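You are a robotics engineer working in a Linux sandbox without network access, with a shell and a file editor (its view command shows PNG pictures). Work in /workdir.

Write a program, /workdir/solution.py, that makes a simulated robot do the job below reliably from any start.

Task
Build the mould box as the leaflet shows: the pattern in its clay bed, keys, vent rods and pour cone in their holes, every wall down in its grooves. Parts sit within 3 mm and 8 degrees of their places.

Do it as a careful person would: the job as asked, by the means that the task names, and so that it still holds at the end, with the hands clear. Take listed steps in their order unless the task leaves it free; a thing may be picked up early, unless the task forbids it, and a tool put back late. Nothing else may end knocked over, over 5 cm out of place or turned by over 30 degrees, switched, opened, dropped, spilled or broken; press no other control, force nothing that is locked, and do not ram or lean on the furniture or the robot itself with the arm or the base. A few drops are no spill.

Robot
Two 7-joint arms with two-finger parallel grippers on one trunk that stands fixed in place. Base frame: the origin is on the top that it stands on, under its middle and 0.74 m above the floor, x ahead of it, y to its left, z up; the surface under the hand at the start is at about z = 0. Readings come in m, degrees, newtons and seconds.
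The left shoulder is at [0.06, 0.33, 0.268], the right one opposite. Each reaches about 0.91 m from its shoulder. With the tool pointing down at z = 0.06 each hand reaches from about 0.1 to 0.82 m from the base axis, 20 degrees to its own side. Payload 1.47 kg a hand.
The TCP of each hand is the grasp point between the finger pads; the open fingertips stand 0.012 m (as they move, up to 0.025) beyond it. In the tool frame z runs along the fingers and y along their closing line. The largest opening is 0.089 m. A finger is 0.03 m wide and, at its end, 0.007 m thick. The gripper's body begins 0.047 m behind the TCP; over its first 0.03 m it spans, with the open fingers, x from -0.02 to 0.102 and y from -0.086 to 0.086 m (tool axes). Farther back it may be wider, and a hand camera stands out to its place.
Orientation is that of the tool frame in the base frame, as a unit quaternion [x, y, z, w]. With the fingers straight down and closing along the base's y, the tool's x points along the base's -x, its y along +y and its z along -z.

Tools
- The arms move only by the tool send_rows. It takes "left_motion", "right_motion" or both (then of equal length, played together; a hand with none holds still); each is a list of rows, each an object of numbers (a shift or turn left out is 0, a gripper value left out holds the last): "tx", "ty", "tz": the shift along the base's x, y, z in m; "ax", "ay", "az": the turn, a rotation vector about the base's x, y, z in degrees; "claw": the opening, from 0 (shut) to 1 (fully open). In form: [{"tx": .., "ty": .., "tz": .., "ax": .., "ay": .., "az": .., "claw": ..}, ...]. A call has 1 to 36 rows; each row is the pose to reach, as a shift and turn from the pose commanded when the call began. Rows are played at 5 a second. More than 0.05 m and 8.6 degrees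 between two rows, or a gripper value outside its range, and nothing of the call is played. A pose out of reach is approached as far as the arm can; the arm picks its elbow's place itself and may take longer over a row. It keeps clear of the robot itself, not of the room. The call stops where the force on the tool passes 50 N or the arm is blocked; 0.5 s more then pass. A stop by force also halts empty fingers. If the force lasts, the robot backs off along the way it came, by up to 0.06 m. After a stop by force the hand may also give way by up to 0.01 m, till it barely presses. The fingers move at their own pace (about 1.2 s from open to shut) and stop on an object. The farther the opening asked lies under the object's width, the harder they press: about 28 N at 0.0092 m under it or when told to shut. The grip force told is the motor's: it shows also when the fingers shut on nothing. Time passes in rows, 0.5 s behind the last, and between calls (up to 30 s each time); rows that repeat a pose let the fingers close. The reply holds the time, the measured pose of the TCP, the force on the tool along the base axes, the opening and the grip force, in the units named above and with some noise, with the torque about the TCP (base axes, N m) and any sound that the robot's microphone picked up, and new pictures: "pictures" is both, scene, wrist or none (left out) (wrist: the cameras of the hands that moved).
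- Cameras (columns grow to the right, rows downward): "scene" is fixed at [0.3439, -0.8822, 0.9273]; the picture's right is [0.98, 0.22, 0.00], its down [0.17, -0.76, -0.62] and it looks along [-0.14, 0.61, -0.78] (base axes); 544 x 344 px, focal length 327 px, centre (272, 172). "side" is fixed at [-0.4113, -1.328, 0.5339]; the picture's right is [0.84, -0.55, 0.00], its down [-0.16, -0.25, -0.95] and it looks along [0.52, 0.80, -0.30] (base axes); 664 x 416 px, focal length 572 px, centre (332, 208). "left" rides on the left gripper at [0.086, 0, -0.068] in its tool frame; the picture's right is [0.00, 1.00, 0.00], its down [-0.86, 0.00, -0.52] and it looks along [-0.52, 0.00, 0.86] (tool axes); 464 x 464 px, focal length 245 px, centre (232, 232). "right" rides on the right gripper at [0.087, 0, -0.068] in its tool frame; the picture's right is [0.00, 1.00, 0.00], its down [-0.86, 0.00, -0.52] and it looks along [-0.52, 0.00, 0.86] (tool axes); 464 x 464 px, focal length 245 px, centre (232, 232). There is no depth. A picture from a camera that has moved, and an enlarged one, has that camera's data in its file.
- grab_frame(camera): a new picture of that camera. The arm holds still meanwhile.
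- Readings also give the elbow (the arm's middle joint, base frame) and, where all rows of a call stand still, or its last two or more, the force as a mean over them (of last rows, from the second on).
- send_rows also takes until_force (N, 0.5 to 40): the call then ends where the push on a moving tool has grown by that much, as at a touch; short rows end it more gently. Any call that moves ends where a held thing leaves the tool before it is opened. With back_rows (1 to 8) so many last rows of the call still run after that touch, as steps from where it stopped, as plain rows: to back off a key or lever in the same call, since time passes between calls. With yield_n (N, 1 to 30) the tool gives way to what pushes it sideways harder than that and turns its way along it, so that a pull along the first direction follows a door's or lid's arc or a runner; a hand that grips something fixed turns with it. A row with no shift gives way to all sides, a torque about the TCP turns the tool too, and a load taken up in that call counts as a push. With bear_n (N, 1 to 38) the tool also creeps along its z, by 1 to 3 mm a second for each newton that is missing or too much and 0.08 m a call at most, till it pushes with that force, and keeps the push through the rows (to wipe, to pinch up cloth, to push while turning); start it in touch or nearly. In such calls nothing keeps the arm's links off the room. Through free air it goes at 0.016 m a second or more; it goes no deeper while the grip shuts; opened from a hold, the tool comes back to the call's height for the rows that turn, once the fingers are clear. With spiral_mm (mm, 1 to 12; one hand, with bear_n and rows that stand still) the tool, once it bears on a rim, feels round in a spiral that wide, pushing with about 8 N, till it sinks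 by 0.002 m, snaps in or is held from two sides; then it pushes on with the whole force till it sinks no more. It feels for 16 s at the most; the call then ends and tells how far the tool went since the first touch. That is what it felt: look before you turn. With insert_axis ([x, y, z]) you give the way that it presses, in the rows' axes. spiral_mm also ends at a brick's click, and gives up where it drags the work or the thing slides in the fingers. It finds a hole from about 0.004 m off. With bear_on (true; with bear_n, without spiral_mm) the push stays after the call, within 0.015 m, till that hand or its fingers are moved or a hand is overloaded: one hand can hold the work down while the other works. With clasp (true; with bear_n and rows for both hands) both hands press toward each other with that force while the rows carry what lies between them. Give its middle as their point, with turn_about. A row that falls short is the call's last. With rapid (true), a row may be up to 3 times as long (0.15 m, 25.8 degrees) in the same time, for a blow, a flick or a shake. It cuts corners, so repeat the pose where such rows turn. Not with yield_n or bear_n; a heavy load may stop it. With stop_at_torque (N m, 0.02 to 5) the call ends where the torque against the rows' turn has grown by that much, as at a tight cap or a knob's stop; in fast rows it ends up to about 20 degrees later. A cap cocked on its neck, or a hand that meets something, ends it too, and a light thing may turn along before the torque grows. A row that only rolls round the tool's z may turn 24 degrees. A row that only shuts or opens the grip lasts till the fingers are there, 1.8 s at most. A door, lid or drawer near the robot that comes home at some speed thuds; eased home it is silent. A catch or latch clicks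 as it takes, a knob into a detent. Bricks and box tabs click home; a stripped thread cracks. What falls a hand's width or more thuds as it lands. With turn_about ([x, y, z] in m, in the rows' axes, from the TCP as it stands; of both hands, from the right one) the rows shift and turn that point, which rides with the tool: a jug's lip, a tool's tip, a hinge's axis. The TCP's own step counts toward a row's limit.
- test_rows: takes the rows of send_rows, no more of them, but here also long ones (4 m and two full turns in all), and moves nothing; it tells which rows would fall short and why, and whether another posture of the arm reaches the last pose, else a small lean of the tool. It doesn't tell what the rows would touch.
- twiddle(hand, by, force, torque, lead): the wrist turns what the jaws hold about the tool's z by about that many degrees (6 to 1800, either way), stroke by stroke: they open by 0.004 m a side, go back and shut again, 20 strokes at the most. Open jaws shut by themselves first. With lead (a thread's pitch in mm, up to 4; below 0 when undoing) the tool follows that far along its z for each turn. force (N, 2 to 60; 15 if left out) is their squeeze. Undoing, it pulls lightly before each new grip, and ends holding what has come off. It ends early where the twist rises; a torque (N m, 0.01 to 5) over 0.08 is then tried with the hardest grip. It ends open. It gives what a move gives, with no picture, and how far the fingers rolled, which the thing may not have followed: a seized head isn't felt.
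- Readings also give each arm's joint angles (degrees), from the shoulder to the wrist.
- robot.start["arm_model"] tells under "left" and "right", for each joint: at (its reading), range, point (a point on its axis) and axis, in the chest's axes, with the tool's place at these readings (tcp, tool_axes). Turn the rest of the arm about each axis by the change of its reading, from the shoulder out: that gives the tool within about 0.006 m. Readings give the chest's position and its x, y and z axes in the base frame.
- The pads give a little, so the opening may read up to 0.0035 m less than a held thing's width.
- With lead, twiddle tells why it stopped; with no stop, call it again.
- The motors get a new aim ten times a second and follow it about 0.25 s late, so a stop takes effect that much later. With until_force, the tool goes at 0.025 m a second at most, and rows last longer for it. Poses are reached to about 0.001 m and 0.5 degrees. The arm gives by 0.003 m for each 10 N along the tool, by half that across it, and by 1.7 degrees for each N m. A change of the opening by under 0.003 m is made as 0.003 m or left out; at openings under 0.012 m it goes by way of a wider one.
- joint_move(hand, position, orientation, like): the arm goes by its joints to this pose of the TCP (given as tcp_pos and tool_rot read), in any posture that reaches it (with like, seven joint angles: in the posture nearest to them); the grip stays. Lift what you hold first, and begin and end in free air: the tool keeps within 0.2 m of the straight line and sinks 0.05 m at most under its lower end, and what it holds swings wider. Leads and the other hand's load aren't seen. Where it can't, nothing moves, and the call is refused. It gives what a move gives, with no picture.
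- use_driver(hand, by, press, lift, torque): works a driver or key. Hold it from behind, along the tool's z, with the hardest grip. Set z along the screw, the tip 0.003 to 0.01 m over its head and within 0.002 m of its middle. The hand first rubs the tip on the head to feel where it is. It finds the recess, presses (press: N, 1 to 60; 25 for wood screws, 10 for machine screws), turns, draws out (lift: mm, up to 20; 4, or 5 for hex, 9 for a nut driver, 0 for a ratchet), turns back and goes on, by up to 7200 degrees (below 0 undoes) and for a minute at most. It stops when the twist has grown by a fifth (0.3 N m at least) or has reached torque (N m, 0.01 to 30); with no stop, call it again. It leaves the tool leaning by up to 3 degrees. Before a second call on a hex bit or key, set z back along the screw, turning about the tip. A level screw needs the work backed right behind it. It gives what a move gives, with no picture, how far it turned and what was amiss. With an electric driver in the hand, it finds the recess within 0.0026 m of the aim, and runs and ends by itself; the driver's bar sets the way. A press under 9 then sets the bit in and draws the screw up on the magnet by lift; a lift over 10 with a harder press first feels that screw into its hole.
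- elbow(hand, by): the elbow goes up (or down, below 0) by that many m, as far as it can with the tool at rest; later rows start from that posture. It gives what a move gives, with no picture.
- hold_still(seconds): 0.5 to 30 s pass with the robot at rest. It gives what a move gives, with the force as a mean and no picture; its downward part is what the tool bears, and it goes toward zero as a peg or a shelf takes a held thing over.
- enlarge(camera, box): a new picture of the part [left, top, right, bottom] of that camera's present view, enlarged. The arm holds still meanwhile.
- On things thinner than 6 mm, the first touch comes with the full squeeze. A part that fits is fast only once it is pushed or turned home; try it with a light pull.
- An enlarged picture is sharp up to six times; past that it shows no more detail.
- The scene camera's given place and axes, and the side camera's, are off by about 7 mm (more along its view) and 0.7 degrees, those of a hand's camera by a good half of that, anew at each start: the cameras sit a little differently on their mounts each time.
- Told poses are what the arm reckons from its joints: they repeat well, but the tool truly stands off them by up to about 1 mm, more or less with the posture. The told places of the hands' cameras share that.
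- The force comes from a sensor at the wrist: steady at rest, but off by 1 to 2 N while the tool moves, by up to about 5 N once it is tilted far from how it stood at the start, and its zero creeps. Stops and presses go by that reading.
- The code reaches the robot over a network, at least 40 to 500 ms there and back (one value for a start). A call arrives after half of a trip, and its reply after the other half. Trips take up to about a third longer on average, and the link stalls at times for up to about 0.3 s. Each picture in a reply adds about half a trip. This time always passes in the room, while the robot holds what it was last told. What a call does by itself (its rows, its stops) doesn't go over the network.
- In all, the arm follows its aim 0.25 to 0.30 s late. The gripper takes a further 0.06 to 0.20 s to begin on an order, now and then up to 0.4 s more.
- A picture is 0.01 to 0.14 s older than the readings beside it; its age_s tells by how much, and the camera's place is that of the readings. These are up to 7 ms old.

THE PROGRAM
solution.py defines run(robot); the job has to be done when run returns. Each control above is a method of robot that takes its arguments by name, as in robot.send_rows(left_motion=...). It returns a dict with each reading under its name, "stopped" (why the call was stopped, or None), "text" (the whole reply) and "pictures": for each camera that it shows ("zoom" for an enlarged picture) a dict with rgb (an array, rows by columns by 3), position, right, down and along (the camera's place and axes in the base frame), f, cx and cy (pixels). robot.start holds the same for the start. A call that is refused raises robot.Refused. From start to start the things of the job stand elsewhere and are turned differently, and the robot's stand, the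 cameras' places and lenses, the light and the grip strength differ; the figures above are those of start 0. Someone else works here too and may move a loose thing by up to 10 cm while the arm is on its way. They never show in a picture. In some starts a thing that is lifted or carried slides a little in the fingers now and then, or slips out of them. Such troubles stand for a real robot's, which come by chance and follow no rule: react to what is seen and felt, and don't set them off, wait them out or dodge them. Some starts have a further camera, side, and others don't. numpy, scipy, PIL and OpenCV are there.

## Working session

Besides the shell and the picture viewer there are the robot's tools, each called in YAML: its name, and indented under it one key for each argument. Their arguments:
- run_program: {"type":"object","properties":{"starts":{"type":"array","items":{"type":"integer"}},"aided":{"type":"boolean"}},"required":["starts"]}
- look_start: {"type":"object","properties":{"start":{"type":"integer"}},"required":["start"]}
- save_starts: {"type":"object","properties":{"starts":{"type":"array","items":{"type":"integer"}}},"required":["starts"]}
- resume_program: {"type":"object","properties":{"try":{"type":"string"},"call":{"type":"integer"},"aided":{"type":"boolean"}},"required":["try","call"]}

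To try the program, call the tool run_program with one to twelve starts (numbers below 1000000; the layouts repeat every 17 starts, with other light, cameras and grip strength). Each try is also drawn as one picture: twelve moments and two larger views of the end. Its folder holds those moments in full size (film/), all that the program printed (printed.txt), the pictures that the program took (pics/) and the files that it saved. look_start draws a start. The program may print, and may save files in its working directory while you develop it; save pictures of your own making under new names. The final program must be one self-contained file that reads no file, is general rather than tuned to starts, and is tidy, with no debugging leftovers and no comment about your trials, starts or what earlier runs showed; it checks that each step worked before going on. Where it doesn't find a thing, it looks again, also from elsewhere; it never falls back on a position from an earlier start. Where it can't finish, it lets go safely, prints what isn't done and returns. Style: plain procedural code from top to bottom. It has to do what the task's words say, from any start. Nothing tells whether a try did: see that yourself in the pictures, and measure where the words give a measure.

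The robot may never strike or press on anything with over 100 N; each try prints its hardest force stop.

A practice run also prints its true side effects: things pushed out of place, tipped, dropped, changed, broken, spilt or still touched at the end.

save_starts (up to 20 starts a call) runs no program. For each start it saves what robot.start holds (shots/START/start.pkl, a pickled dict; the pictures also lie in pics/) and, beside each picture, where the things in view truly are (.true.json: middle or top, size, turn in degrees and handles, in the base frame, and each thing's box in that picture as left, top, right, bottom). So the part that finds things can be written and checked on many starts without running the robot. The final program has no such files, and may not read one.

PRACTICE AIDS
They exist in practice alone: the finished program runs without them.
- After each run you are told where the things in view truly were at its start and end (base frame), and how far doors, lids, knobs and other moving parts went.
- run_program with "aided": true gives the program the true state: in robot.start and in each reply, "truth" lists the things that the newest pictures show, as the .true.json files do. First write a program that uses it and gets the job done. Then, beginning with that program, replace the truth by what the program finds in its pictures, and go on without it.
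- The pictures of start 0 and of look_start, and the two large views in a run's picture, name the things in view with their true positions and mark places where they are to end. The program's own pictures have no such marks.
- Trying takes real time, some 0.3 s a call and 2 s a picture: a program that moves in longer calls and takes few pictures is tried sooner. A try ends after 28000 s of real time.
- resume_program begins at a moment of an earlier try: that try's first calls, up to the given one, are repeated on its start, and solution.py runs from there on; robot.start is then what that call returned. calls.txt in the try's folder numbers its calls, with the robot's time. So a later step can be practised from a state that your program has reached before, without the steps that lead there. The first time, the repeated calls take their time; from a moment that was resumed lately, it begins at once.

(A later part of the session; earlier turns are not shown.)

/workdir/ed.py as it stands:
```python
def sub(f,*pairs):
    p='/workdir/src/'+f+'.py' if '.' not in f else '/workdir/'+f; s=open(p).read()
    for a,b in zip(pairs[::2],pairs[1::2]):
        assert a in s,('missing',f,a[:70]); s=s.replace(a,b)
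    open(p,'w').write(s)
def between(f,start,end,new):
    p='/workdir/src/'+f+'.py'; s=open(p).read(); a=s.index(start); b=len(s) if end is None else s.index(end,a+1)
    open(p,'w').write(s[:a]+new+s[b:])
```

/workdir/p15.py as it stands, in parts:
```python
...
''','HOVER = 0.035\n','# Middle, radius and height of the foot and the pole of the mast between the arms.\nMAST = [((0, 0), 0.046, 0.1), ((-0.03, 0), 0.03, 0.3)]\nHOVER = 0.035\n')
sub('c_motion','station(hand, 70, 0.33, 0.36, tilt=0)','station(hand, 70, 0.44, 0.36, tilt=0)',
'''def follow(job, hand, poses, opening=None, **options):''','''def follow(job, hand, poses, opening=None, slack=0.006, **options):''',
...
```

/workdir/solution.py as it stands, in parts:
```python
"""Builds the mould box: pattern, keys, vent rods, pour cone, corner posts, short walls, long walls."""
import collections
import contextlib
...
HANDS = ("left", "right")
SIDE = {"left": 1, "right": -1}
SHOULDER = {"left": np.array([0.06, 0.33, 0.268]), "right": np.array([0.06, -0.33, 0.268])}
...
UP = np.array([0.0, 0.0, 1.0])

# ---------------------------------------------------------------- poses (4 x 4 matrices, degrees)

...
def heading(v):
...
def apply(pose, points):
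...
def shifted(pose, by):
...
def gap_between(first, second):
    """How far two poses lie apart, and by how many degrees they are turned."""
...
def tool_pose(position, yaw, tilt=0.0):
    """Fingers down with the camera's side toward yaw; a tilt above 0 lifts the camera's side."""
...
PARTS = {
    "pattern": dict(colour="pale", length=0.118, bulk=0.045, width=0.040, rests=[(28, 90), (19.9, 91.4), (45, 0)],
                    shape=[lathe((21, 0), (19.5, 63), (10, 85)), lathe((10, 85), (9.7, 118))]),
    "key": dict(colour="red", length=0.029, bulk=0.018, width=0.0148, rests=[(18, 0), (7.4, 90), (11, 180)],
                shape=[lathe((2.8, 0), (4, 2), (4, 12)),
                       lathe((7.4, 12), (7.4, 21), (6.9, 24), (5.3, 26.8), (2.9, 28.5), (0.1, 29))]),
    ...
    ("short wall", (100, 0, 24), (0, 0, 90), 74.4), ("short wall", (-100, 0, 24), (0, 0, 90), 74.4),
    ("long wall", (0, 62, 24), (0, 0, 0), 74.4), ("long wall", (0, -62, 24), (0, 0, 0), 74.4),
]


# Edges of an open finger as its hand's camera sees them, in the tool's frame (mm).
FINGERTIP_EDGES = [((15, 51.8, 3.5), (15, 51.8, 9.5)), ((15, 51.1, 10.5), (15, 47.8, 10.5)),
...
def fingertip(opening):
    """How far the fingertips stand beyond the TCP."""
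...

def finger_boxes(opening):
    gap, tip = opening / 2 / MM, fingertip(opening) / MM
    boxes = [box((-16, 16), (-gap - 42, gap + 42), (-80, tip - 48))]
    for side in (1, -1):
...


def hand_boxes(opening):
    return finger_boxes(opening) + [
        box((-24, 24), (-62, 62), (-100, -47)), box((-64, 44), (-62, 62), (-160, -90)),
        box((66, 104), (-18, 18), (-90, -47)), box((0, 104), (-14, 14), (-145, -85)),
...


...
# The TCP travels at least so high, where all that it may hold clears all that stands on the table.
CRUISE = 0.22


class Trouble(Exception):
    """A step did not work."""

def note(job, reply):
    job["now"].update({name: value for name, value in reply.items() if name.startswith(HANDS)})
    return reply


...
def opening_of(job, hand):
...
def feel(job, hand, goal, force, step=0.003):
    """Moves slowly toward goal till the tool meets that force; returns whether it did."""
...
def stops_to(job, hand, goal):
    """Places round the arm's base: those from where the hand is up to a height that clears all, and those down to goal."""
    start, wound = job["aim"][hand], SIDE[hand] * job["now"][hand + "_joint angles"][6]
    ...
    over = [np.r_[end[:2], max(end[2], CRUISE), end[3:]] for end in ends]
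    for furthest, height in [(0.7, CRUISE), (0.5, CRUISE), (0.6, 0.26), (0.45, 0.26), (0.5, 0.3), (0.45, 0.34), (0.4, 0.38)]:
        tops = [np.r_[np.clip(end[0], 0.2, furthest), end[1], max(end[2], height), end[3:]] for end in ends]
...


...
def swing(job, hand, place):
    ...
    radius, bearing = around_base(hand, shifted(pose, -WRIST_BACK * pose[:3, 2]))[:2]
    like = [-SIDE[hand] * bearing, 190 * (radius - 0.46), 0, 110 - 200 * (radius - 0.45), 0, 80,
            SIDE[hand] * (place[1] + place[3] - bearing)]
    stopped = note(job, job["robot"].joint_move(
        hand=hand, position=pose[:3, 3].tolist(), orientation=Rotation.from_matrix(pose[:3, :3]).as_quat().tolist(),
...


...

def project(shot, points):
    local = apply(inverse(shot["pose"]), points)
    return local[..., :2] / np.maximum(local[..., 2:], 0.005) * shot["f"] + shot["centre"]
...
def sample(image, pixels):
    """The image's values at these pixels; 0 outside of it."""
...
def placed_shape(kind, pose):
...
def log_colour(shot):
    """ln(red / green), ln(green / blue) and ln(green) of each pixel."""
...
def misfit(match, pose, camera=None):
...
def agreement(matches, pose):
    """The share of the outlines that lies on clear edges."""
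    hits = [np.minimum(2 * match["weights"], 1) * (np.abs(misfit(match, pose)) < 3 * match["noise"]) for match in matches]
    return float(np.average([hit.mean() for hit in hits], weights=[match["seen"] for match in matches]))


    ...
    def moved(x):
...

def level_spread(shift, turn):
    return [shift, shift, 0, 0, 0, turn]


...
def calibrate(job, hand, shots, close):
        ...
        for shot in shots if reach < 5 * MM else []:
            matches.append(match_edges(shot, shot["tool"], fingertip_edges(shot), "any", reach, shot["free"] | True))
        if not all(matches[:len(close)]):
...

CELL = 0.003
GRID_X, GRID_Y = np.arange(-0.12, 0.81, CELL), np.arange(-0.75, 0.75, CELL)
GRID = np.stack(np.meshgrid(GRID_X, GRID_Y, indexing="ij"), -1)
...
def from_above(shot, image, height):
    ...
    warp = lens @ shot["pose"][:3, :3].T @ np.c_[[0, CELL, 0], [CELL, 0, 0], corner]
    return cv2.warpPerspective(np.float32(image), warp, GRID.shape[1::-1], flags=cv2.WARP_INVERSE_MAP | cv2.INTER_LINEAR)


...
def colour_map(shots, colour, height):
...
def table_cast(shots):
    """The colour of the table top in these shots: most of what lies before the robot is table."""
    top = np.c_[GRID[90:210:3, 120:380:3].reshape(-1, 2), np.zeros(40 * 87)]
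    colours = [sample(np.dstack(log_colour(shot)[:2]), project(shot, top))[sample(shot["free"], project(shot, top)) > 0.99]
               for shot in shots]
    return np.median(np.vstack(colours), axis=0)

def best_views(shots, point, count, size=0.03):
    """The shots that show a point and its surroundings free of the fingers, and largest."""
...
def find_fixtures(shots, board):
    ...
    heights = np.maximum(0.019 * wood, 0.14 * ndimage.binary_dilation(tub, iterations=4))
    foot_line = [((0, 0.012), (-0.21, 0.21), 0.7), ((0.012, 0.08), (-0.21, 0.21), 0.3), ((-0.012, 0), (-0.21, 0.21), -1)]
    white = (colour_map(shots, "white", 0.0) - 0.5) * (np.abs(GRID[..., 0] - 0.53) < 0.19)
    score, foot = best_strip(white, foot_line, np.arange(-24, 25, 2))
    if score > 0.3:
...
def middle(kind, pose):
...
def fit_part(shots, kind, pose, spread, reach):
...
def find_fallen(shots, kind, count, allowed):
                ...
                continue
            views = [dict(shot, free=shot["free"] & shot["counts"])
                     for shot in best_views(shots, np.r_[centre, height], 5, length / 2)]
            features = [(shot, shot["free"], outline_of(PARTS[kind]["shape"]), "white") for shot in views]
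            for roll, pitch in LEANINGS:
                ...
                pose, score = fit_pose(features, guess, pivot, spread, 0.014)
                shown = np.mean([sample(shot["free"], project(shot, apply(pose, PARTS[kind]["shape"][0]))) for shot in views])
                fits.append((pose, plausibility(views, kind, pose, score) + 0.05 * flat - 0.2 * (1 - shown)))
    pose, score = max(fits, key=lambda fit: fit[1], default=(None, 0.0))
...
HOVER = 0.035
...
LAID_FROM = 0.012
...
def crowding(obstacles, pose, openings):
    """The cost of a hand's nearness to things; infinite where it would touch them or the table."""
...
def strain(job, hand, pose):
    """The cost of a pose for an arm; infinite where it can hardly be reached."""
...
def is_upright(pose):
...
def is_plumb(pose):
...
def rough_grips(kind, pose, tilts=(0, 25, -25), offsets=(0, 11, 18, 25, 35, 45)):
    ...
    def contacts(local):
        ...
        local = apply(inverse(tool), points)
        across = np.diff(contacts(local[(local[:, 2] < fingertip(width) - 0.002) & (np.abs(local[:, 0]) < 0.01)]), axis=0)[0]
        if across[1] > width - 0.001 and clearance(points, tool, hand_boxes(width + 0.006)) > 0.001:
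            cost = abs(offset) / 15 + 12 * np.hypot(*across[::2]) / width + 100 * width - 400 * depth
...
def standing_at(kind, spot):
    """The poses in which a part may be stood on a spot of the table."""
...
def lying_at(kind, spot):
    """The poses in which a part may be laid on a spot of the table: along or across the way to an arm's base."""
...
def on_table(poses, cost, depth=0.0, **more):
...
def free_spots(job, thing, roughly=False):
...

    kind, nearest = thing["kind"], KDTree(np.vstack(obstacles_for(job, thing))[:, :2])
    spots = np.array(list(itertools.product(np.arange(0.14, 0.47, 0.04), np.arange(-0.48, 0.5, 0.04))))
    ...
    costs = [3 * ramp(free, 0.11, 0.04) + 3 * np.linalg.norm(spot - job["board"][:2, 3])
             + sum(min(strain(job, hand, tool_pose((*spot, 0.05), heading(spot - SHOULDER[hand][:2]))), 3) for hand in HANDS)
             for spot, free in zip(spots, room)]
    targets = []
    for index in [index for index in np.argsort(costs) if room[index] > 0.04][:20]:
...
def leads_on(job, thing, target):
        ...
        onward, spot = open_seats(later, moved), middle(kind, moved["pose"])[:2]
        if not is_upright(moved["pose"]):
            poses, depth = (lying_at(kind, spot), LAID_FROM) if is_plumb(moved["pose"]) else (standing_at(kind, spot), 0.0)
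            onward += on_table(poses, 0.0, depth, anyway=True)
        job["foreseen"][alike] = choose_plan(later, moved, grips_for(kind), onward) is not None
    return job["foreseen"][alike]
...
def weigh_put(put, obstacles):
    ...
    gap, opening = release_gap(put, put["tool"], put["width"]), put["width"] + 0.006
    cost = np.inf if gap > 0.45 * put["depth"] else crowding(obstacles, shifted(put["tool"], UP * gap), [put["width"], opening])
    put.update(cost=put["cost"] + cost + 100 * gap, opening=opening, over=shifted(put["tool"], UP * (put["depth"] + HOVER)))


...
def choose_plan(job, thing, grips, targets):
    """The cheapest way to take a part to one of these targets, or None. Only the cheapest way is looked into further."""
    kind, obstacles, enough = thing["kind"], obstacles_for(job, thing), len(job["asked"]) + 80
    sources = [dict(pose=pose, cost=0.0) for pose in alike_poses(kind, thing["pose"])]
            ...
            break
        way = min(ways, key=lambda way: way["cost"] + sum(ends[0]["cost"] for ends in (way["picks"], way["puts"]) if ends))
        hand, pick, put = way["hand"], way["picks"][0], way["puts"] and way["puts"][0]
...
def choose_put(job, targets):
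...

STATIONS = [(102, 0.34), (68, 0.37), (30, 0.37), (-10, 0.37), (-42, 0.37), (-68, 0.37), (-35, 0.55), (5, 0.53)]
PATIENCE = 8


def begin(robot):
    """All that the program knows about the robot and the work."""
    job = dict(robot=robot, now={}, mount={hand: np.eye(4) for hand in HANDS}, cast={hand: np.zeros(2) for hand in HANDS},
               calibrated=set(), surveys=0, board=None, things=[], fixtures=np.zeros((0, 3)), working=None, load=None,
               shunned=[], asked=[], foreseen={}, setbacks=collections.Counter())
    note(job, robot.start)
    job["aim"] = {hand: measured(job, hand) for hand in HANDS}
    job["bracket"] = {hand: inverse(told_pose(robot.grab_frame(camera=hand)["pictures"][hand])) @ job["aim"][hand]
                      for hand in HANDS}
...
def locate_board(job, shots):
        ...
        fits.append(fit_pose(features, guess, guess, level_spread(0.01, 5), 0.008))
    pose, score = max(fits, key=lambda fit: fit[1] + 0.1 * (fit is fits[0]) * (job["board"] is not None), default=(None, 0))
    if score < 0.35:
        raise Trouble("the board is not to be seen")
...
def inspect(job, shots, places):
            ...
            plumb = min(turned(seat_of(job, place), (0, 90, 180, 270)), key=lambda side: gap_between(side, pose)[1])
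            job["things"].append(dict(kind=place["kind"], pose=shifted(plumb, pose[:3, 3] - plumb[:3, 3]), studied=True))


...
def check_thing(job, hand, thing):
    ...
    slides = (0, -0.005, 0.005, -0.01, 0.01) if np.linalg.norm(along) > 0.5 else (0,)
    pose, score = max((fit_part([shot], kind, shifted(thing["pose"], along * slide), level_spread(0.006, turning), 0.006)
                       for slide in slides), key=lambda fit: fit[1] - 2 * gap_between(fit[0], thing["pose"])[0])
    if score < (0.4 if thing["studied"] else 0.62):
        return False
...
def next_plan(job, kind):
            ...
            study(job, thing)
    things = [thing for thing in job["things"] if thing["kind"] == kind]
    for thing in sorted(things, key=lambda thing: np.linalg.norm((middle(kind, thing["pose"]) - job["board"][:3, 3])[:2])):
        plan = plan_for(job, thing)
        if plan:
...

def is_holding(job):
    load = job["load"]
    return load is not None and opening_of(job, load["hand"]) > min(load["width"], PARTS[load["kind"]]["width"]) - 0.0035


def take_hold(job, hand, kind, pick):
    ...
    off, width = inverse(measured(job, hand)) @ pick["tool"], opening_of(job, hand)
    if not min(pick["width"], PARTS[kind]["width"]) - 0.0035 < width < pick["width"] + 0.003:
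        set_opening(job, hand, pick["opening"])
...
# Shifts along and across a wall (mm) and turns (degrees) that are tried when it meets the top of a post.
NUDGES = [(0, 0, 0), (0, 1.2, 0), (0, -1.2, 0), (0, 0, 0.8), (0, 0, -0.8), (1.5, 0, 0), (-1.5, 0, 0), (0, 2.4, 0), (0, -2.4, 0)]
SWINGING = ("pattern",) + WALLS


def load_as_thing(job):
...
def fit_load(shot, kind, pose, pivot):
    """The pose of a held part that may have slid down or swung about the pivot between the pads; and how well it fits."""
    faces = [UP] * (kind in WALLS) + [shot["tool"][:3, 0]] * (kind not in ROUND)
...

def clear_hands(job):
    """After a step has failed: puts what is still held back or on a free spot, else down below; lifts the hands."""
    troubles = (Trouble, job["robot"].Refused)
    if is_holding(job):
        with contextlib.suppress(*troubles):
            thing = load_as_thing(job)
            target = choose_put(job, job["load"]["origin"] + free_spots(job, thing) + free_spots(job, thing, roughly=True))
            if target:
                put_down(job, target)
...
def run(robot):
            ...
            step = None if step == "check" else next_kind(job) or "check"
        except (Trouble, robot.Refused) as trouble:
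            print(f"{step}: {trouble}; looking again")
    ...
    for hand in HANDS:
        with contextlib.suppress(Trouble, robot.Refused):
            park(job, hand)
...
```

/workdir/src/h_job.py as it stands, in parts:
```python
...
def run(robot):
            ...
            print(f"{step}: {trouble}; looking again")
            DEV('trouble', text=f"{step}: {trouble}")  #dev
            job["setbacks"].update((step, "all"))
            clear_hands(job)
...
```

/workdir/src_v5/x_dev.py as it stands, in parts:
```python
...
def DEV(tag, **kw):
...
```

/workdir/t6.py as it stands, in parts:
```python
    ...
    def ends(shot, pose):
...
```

```bash
cd /workdir && cat > p19.py <<'E'
from ed import *
sub('a_head','''"""Builds the mould box: pattern, keys, vent rods, pour cone, corner posts, short walls, long walls."""
''','''"""Builds the mould box in the leaflet's order: pattern, keys, vent rods, pour cone, posts, short walls, long walls.

The hand cameras survey the table and find the board and the parts by fitting their outlines. Each part is looked at
before it is gripped, in the hand, and in its place, and goes in by feel. After any mishap the table is surveyed anew.
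Lengths are in metres and angles in degrees, except where a table says mm.
"""
''','# ---------------------------------------------------------------- poses (4 x 4 matrices, degrees)','# ---------------------------------------------------------------- poses (4 x 4 matrices)')
sub('b_model','''(0, -62, 24), (0, 0, 0), 74.4),
]


# Edges''','''(0, -62, 24), (0, 0, 0), 74.4),
]

# Edges''',
'''def finger_boxes(opening):
''','''def finger_boxes(opening):
    """The room that the fingers take, in the tool's frame."""
''','''def hand_boxes(opening):
''','''def hand_boxes(opening):
    """The room that the fingers, the gripper's body, the camera and the wrist take, in the tool's frame."""
''')
sub('c_motion','''CRUISE = 0.22
''','''CRUISE = 0.22
# Greatest radii and least heights of a way round the arm's base, tried in turn till one clears the tall fixtures.
DETOURS = [(0.7, CRUISE), (0.5, CRUISE), (0.6, 0.26), (0.45, 0.26), (0.5, 0.3), (0.45, 0.34), (0.4, 0.38)]
''','''in [(0.7, CRUISE), (0.5, CRUISE), (0.6, 0.26), (0.45, 0.26), (0.5, 0.3), (0.45, 0.34), (0.4, 0.38)]:''','in DETOURS:',
'''"""Places round the arm's base: those from where the hand is up to a height that clears all, and those down to goal."""''',
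'''"""Places round the arm's base: those from the hand up to a height that clears all, and those down to goal."""''',
'''def note(job, reply):
''','''def note(job, reply):
    """Keeps the newest readings of both arms."""
''',
'''    like = [-SIDE[hand] * bearing, 190 * (radius - 0.46), 0, 110 - 200 * (radius - 0.45), 0, 80,
            SIDE[hand] * (place[1] + place[3] - bearing)]
''','''    shoulder, elbow, roll = 190 * (radius - 0.46), 110 - 200 * (radius - 0.45), place[1] + place[3] - bearing
    like = [-SIDE[hand] * bearing, shoulder, 0, elbow, 0, 80, SIDE[hand] * roll]
''')
sub('e_fit','''    hits = [np.minimum(2 * match["weights"], 1) * (np.abs(misfit(match, pose)) < 3 * match["noise"]) for match in matches]
''','''    hits = [np.minimum(2 * match["weights"], 1) * (np.abs(misfit(match, pose)) < 3 * match["noise"])
            for match in matches]
''','''shot["free"] | True''','''all_of(shot)''',
'''def level_spread(shift, turn):
''','''def level_spread(shift, turn):
    """The freedom of a thing that can only slide and turn on the table."""
''')
sub('d_vision','''def project(shot, points):
''','''def all_of(shot):
    return np.ones_like(shot["free"])


def project(shot, points):
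''')
sub('f_find','''    return cv2.warpPerspective(np.float32(image), warp, GRID.shape[1::-1], flags=cv2.WARP_INVERSE_MAP | cv2.INTER_LINEAR)
''','''    flags = cv2.WARP_INVERSE_MAP | cv2.INTER_LINEAR
    return cv2.warpPerspective(np.float32(image), warp, GRID.shape[1::-1], flags=flags)
''','''    top = np.c_[GRID[90:210:3, 120:380:3].reshape(-1, 2), np.zeros(40 * 87)]
    colours = [sample(np.dstack(log_colour(shot)[:2]), project(shot, top))[sample(shot["free"], project(shot, top)) > 0.99]
               for shot in shots]
''','''    top, colours = np.array(list(itertools.product(np.arange(0.15, 0.51, 0.009), np.arange(-0.39, 0.39, 0.009), [0]))), []
    for shot in shots:
        pixels = project(shot, top)
        colours.append(sample(np.dstack(log_colour(shot)[:2]), pixels)[sample(shot["free"], pixels) > 0.99])
'''.replace('''top, colours = np.array(list(itertools.product(np.arange(0.15, 0.51, 0.009), np.arange(-0.39, 0.39, 0.009), [0]))), []''','''top = np.array(list(itertools.product(np.arange(0.15, 0.51, 0.009), np.arange(-0.39, 0.39, 0.009), [0])))
    colours = []'''),
'''    foot_line = [((0, 0.012), (-0.21, 0.21), 0.7), ((0.012, 0.08), (-0.21, 0.21), 0.3), ((-0.012, 0), (-0.21, 0.21), -1)]
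    white = (colour_map(shots, "white", 0.0) - 0.5) * (np.abs(GRID[..., 0] - 0.53) < 0.19)
''','''    wide, far_side = (-0.21, 0.21), (GRID[..., 0] > 0.34) & (GRID[..., 0] < 0.72)
    foot_line = [((0, 0.012), wide, 0.7), ((0.012, 0.08), wide, 0.3), ((-0.012, 0), wide, -1)]
    white = (colour_map(shots, "white", 0.0) - 0.5) * far_side
''','''                shown = np.mean([sample(shot["free"], project(shot, apply(pose, PARTS[kind]["shape"][0]))) for shot in views])
''','''                shown = np.mean([sample(shot["free"], project(shot, placed_shape(kind, pose)[0])) for shot in views])
''','''            views = [dict(shot, free=shot["free"] & shot["counts"])
                     for shot in best_views(shots, np.r_[centre, height], 5, length / 2)]
''','''            views = [dict(shot, free=shot["free"] & shot["counts"])
                     for shot in best_views(shots, np.r_[centre, height], 5, length / 2)]
''','''CELL = 0.003
''','''# The table is mapped on a grid of such cells.
CELL = 0.003
''')
sub('g_plan','''        across = np.diff(contacts(local[(local[:, 2] < fingertip(width) - 0.002) & (np.abs(local[:, 0]) < 0.01)]), axis=0)[0]
''','''        on_pads = (local[:, 2] < fingertip(width) - 0.002) & (np.abs(local[:, 0]) < 0.01)
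        across = np.diff(contacts(local[on_pads]), axis=0)[0]
''','''    kind, nearest = thing["kind"], KDTree''','''    def effort(hand, spot):
        return min(strain(job, hand, tool_pose((*spot, 0.05), heading(spot - SHOULDER[hand][:2]))), 3)

    kind, nearest = thing["kind"], KDTree''','''             + sum(min(strain(job, hand, tool_pose((*spot, 0.05), heading(spot - SHOULDER[hand][:2]))), 3) for hand in HANDS)
             for spot, free in zip(spots, room)]
''','''             + sum(effort(hand, spot) for hand in HANDS) for spot, free in zip(spots, room)]
''','''        if not is_upright(moved["pose"]):
            poses, depth = (lying_at(kind, spot), LAID_FROM) if is_plumb(moved["pose"]) else (standing_at(kind, spot), 0.0)
            onward += on_table(poses, 0.0, depth, anyway=True)
''','''        if not is_plumb(moved["pose"]):
            onward += on_table(standing_at(kind, spot), 0.0, anyway=True)
        elif not is_upright(moved["pose"]):
            onward += on_table(lying_at(kind, spot), 0.0, LAID_FROM, anyway=True)
''','''    cost = np.inf if gap > 0.45 * put["depth"] else crowding(obstacles, shifted(put["tool"], UP * gap), [put["width"], opening])
    put.update(cost=put["cost"] + cost + 100 * gap, opening=opening, over=shifted(put["tool"], UP * (put["depth"] + HOVER)))
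''','''    release, over = shifted(put["tool"], UP * gap), shifted(put["tool"], UP * (put["depth"] + HOVER))
    cost = np.inf if gap > 0.45 * put["depth"] else crowding(obstacles, release, [put["width"], opening])
    put.update(cost=put["cost"] + cost + 100 * gap, opening=opening, over=over)
''','''    """The cheapest way to take a part to one of these targets, or None. Only the cheapest way is looked into further."""
''','''    """The cheapest way to take a part to one of these targets, or None. Only the cheapest so far is looked into."""
    def least_cost(way):
        return way["cost"] + sum(ends[0]["cost"] for ends in (way["picks"], way["puts"]) if ends)

''','''key=lambda way: way["cost"] + sum(ends[0]["cost"] for ends in (way["picks"], way["puts"]) if ends))''','key=least_cost)')
sub('h_job','''    """All that the program knows about the robot and the work."""
    job = dict(robot=robot, now={}, mount={hand: np.eye(4) for hand in HANDS}, cast={hand: np.zeros(2) for hand in HANDS},
               calibrated=set(), surveys=0, board=None, things=[], fixtures=np.zeros((0, 3)), working=None, load=None,
               shunned=[], asked=[], foreseen={}, setbacks=collections.Counter())
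''','''    """All that the program knows about the robot and the work."""
    job = dict(
        robot=robot, now={}, working=None, load=None,
        mount={hand: np.eye(4) for hand in HANDS}, cast={hand: np.zeros(2) for hand in HANDS}, calibrated=set(),
        surveys=0, board=None, things=[], fixtures=np.zeros((0, 3)),
        shunned=[], asked=[], foreseen={}, setbacks=collections.Counter())
''','''    pose, score = max(fits, key=lambda fit: fit[1] + 0.1 * (fit is fits[0]) * (job["board"] is not None), default=(None, 0))
''','''    known = fits[0] if job["board"] is not None else None
    pose, score = max(fits, key=lambda fit: fit[1] + 0.1 * (fit is known), default=(None, 0))
''','''            job["things"].append(dict(kind=place["kind"], pose=shifted(plumb, pose[:3, 3] - plumb[:3, 3]), studied=True))
''','''            plumb[:3, 3] = pose[:3, 3]
            job["things"].append(dict(kind=place["kind"], pose=plumb, studied=True))
''','''    pose, score = max((fit_part([shot], kind, shifted(thing["pose"], along * slide), level_spread(0.006, turning), 0.006)
                       for slide in slides), key=lambda fit: fit[1] - 2 * gap_between(fit[0], thing["pose"])[0])
''','''    fits = [fit_part([shot], kind, shifted(thing["pose"], along * slide), level_spread(0.006, turning), 0.006)
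            for slide in slides]
    pose, score = max(fits, key=lambda fit: fit[1] - 2 * gap_between(fit[0], thing["pose"])[0])
''','''    things = [thing for thing in job["things"] if thing["kind"] == kind]
    for thing in sorted(things, key=lambda thing: np.linalg.norm((middle(kind, thing["pose"]) - job["board"][:3, 3])[:2])):
''','''    things, centre = [thing for thing in job["things"] if thing["kind"] == kind], job["board"][:2, 3]
    for thing in sorted(things, key=lambda thing: np.linalg.norm(middle(kind, thing["pose"])[:2] - centre)):
''','''def is_holding(job):
    load = job["load"]
    return load is not None and opening_of(job, load["hand"]) > min(load["width"], PARTS[load["kind"]]["width"]) - 0.0035
''','''def least_opening(kind, width):
    """The fingers read more than this as long as they hold a part that was gripped at that width."""
    return min(width, PARTS[kind]["width"]) - 0.0035


def is_holding(job):
    load = job["load"]
    return load is not None and opening_of(job, load["hand"]) > least_opening(load["kind"], load["width"])
''','''    if not min(pick["width"], PARTS[kind]["width"]) - 0.0035 < width <''','''    if not least_opening(kind, pick["width"]) < width <''',
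'''(0, 0, -0.8), (1.5, 0, 0), (-1.5, 0, 0), (0, 2.4, 0), (0, -2.4, 0)]
''','''(0, 0, -0.8),
          (1.5, 0, 0), (-1.5, 0, 0), (0, 2.4, 0), (0, -2.4, 0)]
# Parts that swing between the pads at a light push.
''','''"""The pose of a held part that may have slid down or swung about the pivot between the pads; and how well it fits."""''',
'''"""The pose of a held part that may have slid down or swung about the pivot between the pads; how well it fits."""''',
'''shot["free"] | True''','''all_of(shot)''',
'''            target = choose_put(job, job["load"]["origin"] + free_spots(job, thing) + free_spots(job, thing, roughly=True))
''','''            spots = free_spots(job, thing) + free_spots(job, thing, roughly=True)
            target = choose_put(job, job["load"]["origin"] + spots)
''','''PATIENCE = 8
''','''# So many setbacks in a row, and a step is given up.
PATIENCE = 8
''','''STATIONS = [''','''# Bearings and radii round an arm's base from which its hand surveys the table.
STATIONS = [''',
'''def clear_hands(job):
    """After a step has failed: puts what is still held back or on a free spot, else down below; lifts the hands."""
    troubles = (Trouble, job["robot"].Refused)
''','''def troubles_of(robot):
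    """What ends a step: a check that fails, a call that is refused, or a picture that no outline can be fitted to."""
    return Trouble, robot.Refused, ValueError, IndexError, cv2.error


def clear_hands(job):
    """After a step has failed: puts what is still held back or on a free spot, else down below; lifts the hands."""
    troubles = troubles_of(job["robot"])
''','''except (Trouble, robot.Refused) as trouble:''','except troubles_of(robot) as trouble:',
'''contextlib.suppress(Trouble, robot.Refused)''','contextlib.suppress(*troubles_of(robot))',
'''            DEV('trouble', text=f"{step}: {trouble}")  #dev
''','''            DEV('trouble', text=f"{step}: {trouble}" + ('' if isinstance(trouble, Trouble) else traceback.format_exc()))  #dev
''')
E
python3 p19.py && python3 build.py && awk 'length>120{print FILENAME":"FNR": "length": "$0}' solution.py; grep -n -i "start\b\|trial\|earlier\|#dev\|DEV" solution.py | cut -c1-140
```

```text
1962 lines
undefined: [] unused: []
206:def rows_for(start, poses, opening=None):
208:    steps = [np.r_[pose[:3, 3] - start[:3, 3], turn_of(pose @ inverse(start))].tolist() for pose in poses]
212:def straight(start, goal, step=0.04):
213:    shift, turn = gap_between(start, goal)
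215:    return [blend(start, goal, part) for part in np.arange(1, count + 1) / count]
252:    start = job["aim"][hand]
253:    stopped = send(job, hand, straight(start, goal, max(step, gap_between(start, goal)[0] / 34)), until_force=force)
304:    start, wound = job["aim"][hand], SIDE[hand] * job["now"][hand + "_joint angles"][6]
305:    ends = [around_base(hand, start), around_base(hand, goal)]
307:    if is_near(shifted(start, UP * (goal - start)[2, 3]), goal, 0.02, 15) and abs(ends[1][3] - ends[0][3]) < 90:
585:def solve(matches, errors, spread, start, reach):
591:    x = np.array(start, float)
649:        trial, spread = features, [0.0007, 0.0003, 0.002, 0.2, 1.5, 0.2]
651:        trial = [(shot, usable, telling(outline), colour) for shot, usable, outline, colour in features]
653:    best = max((fit_pose(trial, shifted(pivot @ pose_of(turn=(0, swing, 0)) @ inverse(pivot) @ pose, UP * lift), pivot,
1389:    note(job, robot.start)
```

```bash
cd /workdir; cp solution.py final_v1.py; md5sum solution.py
```

```text
88916a5b747753a73de2586117da8dbb  solution.py
```

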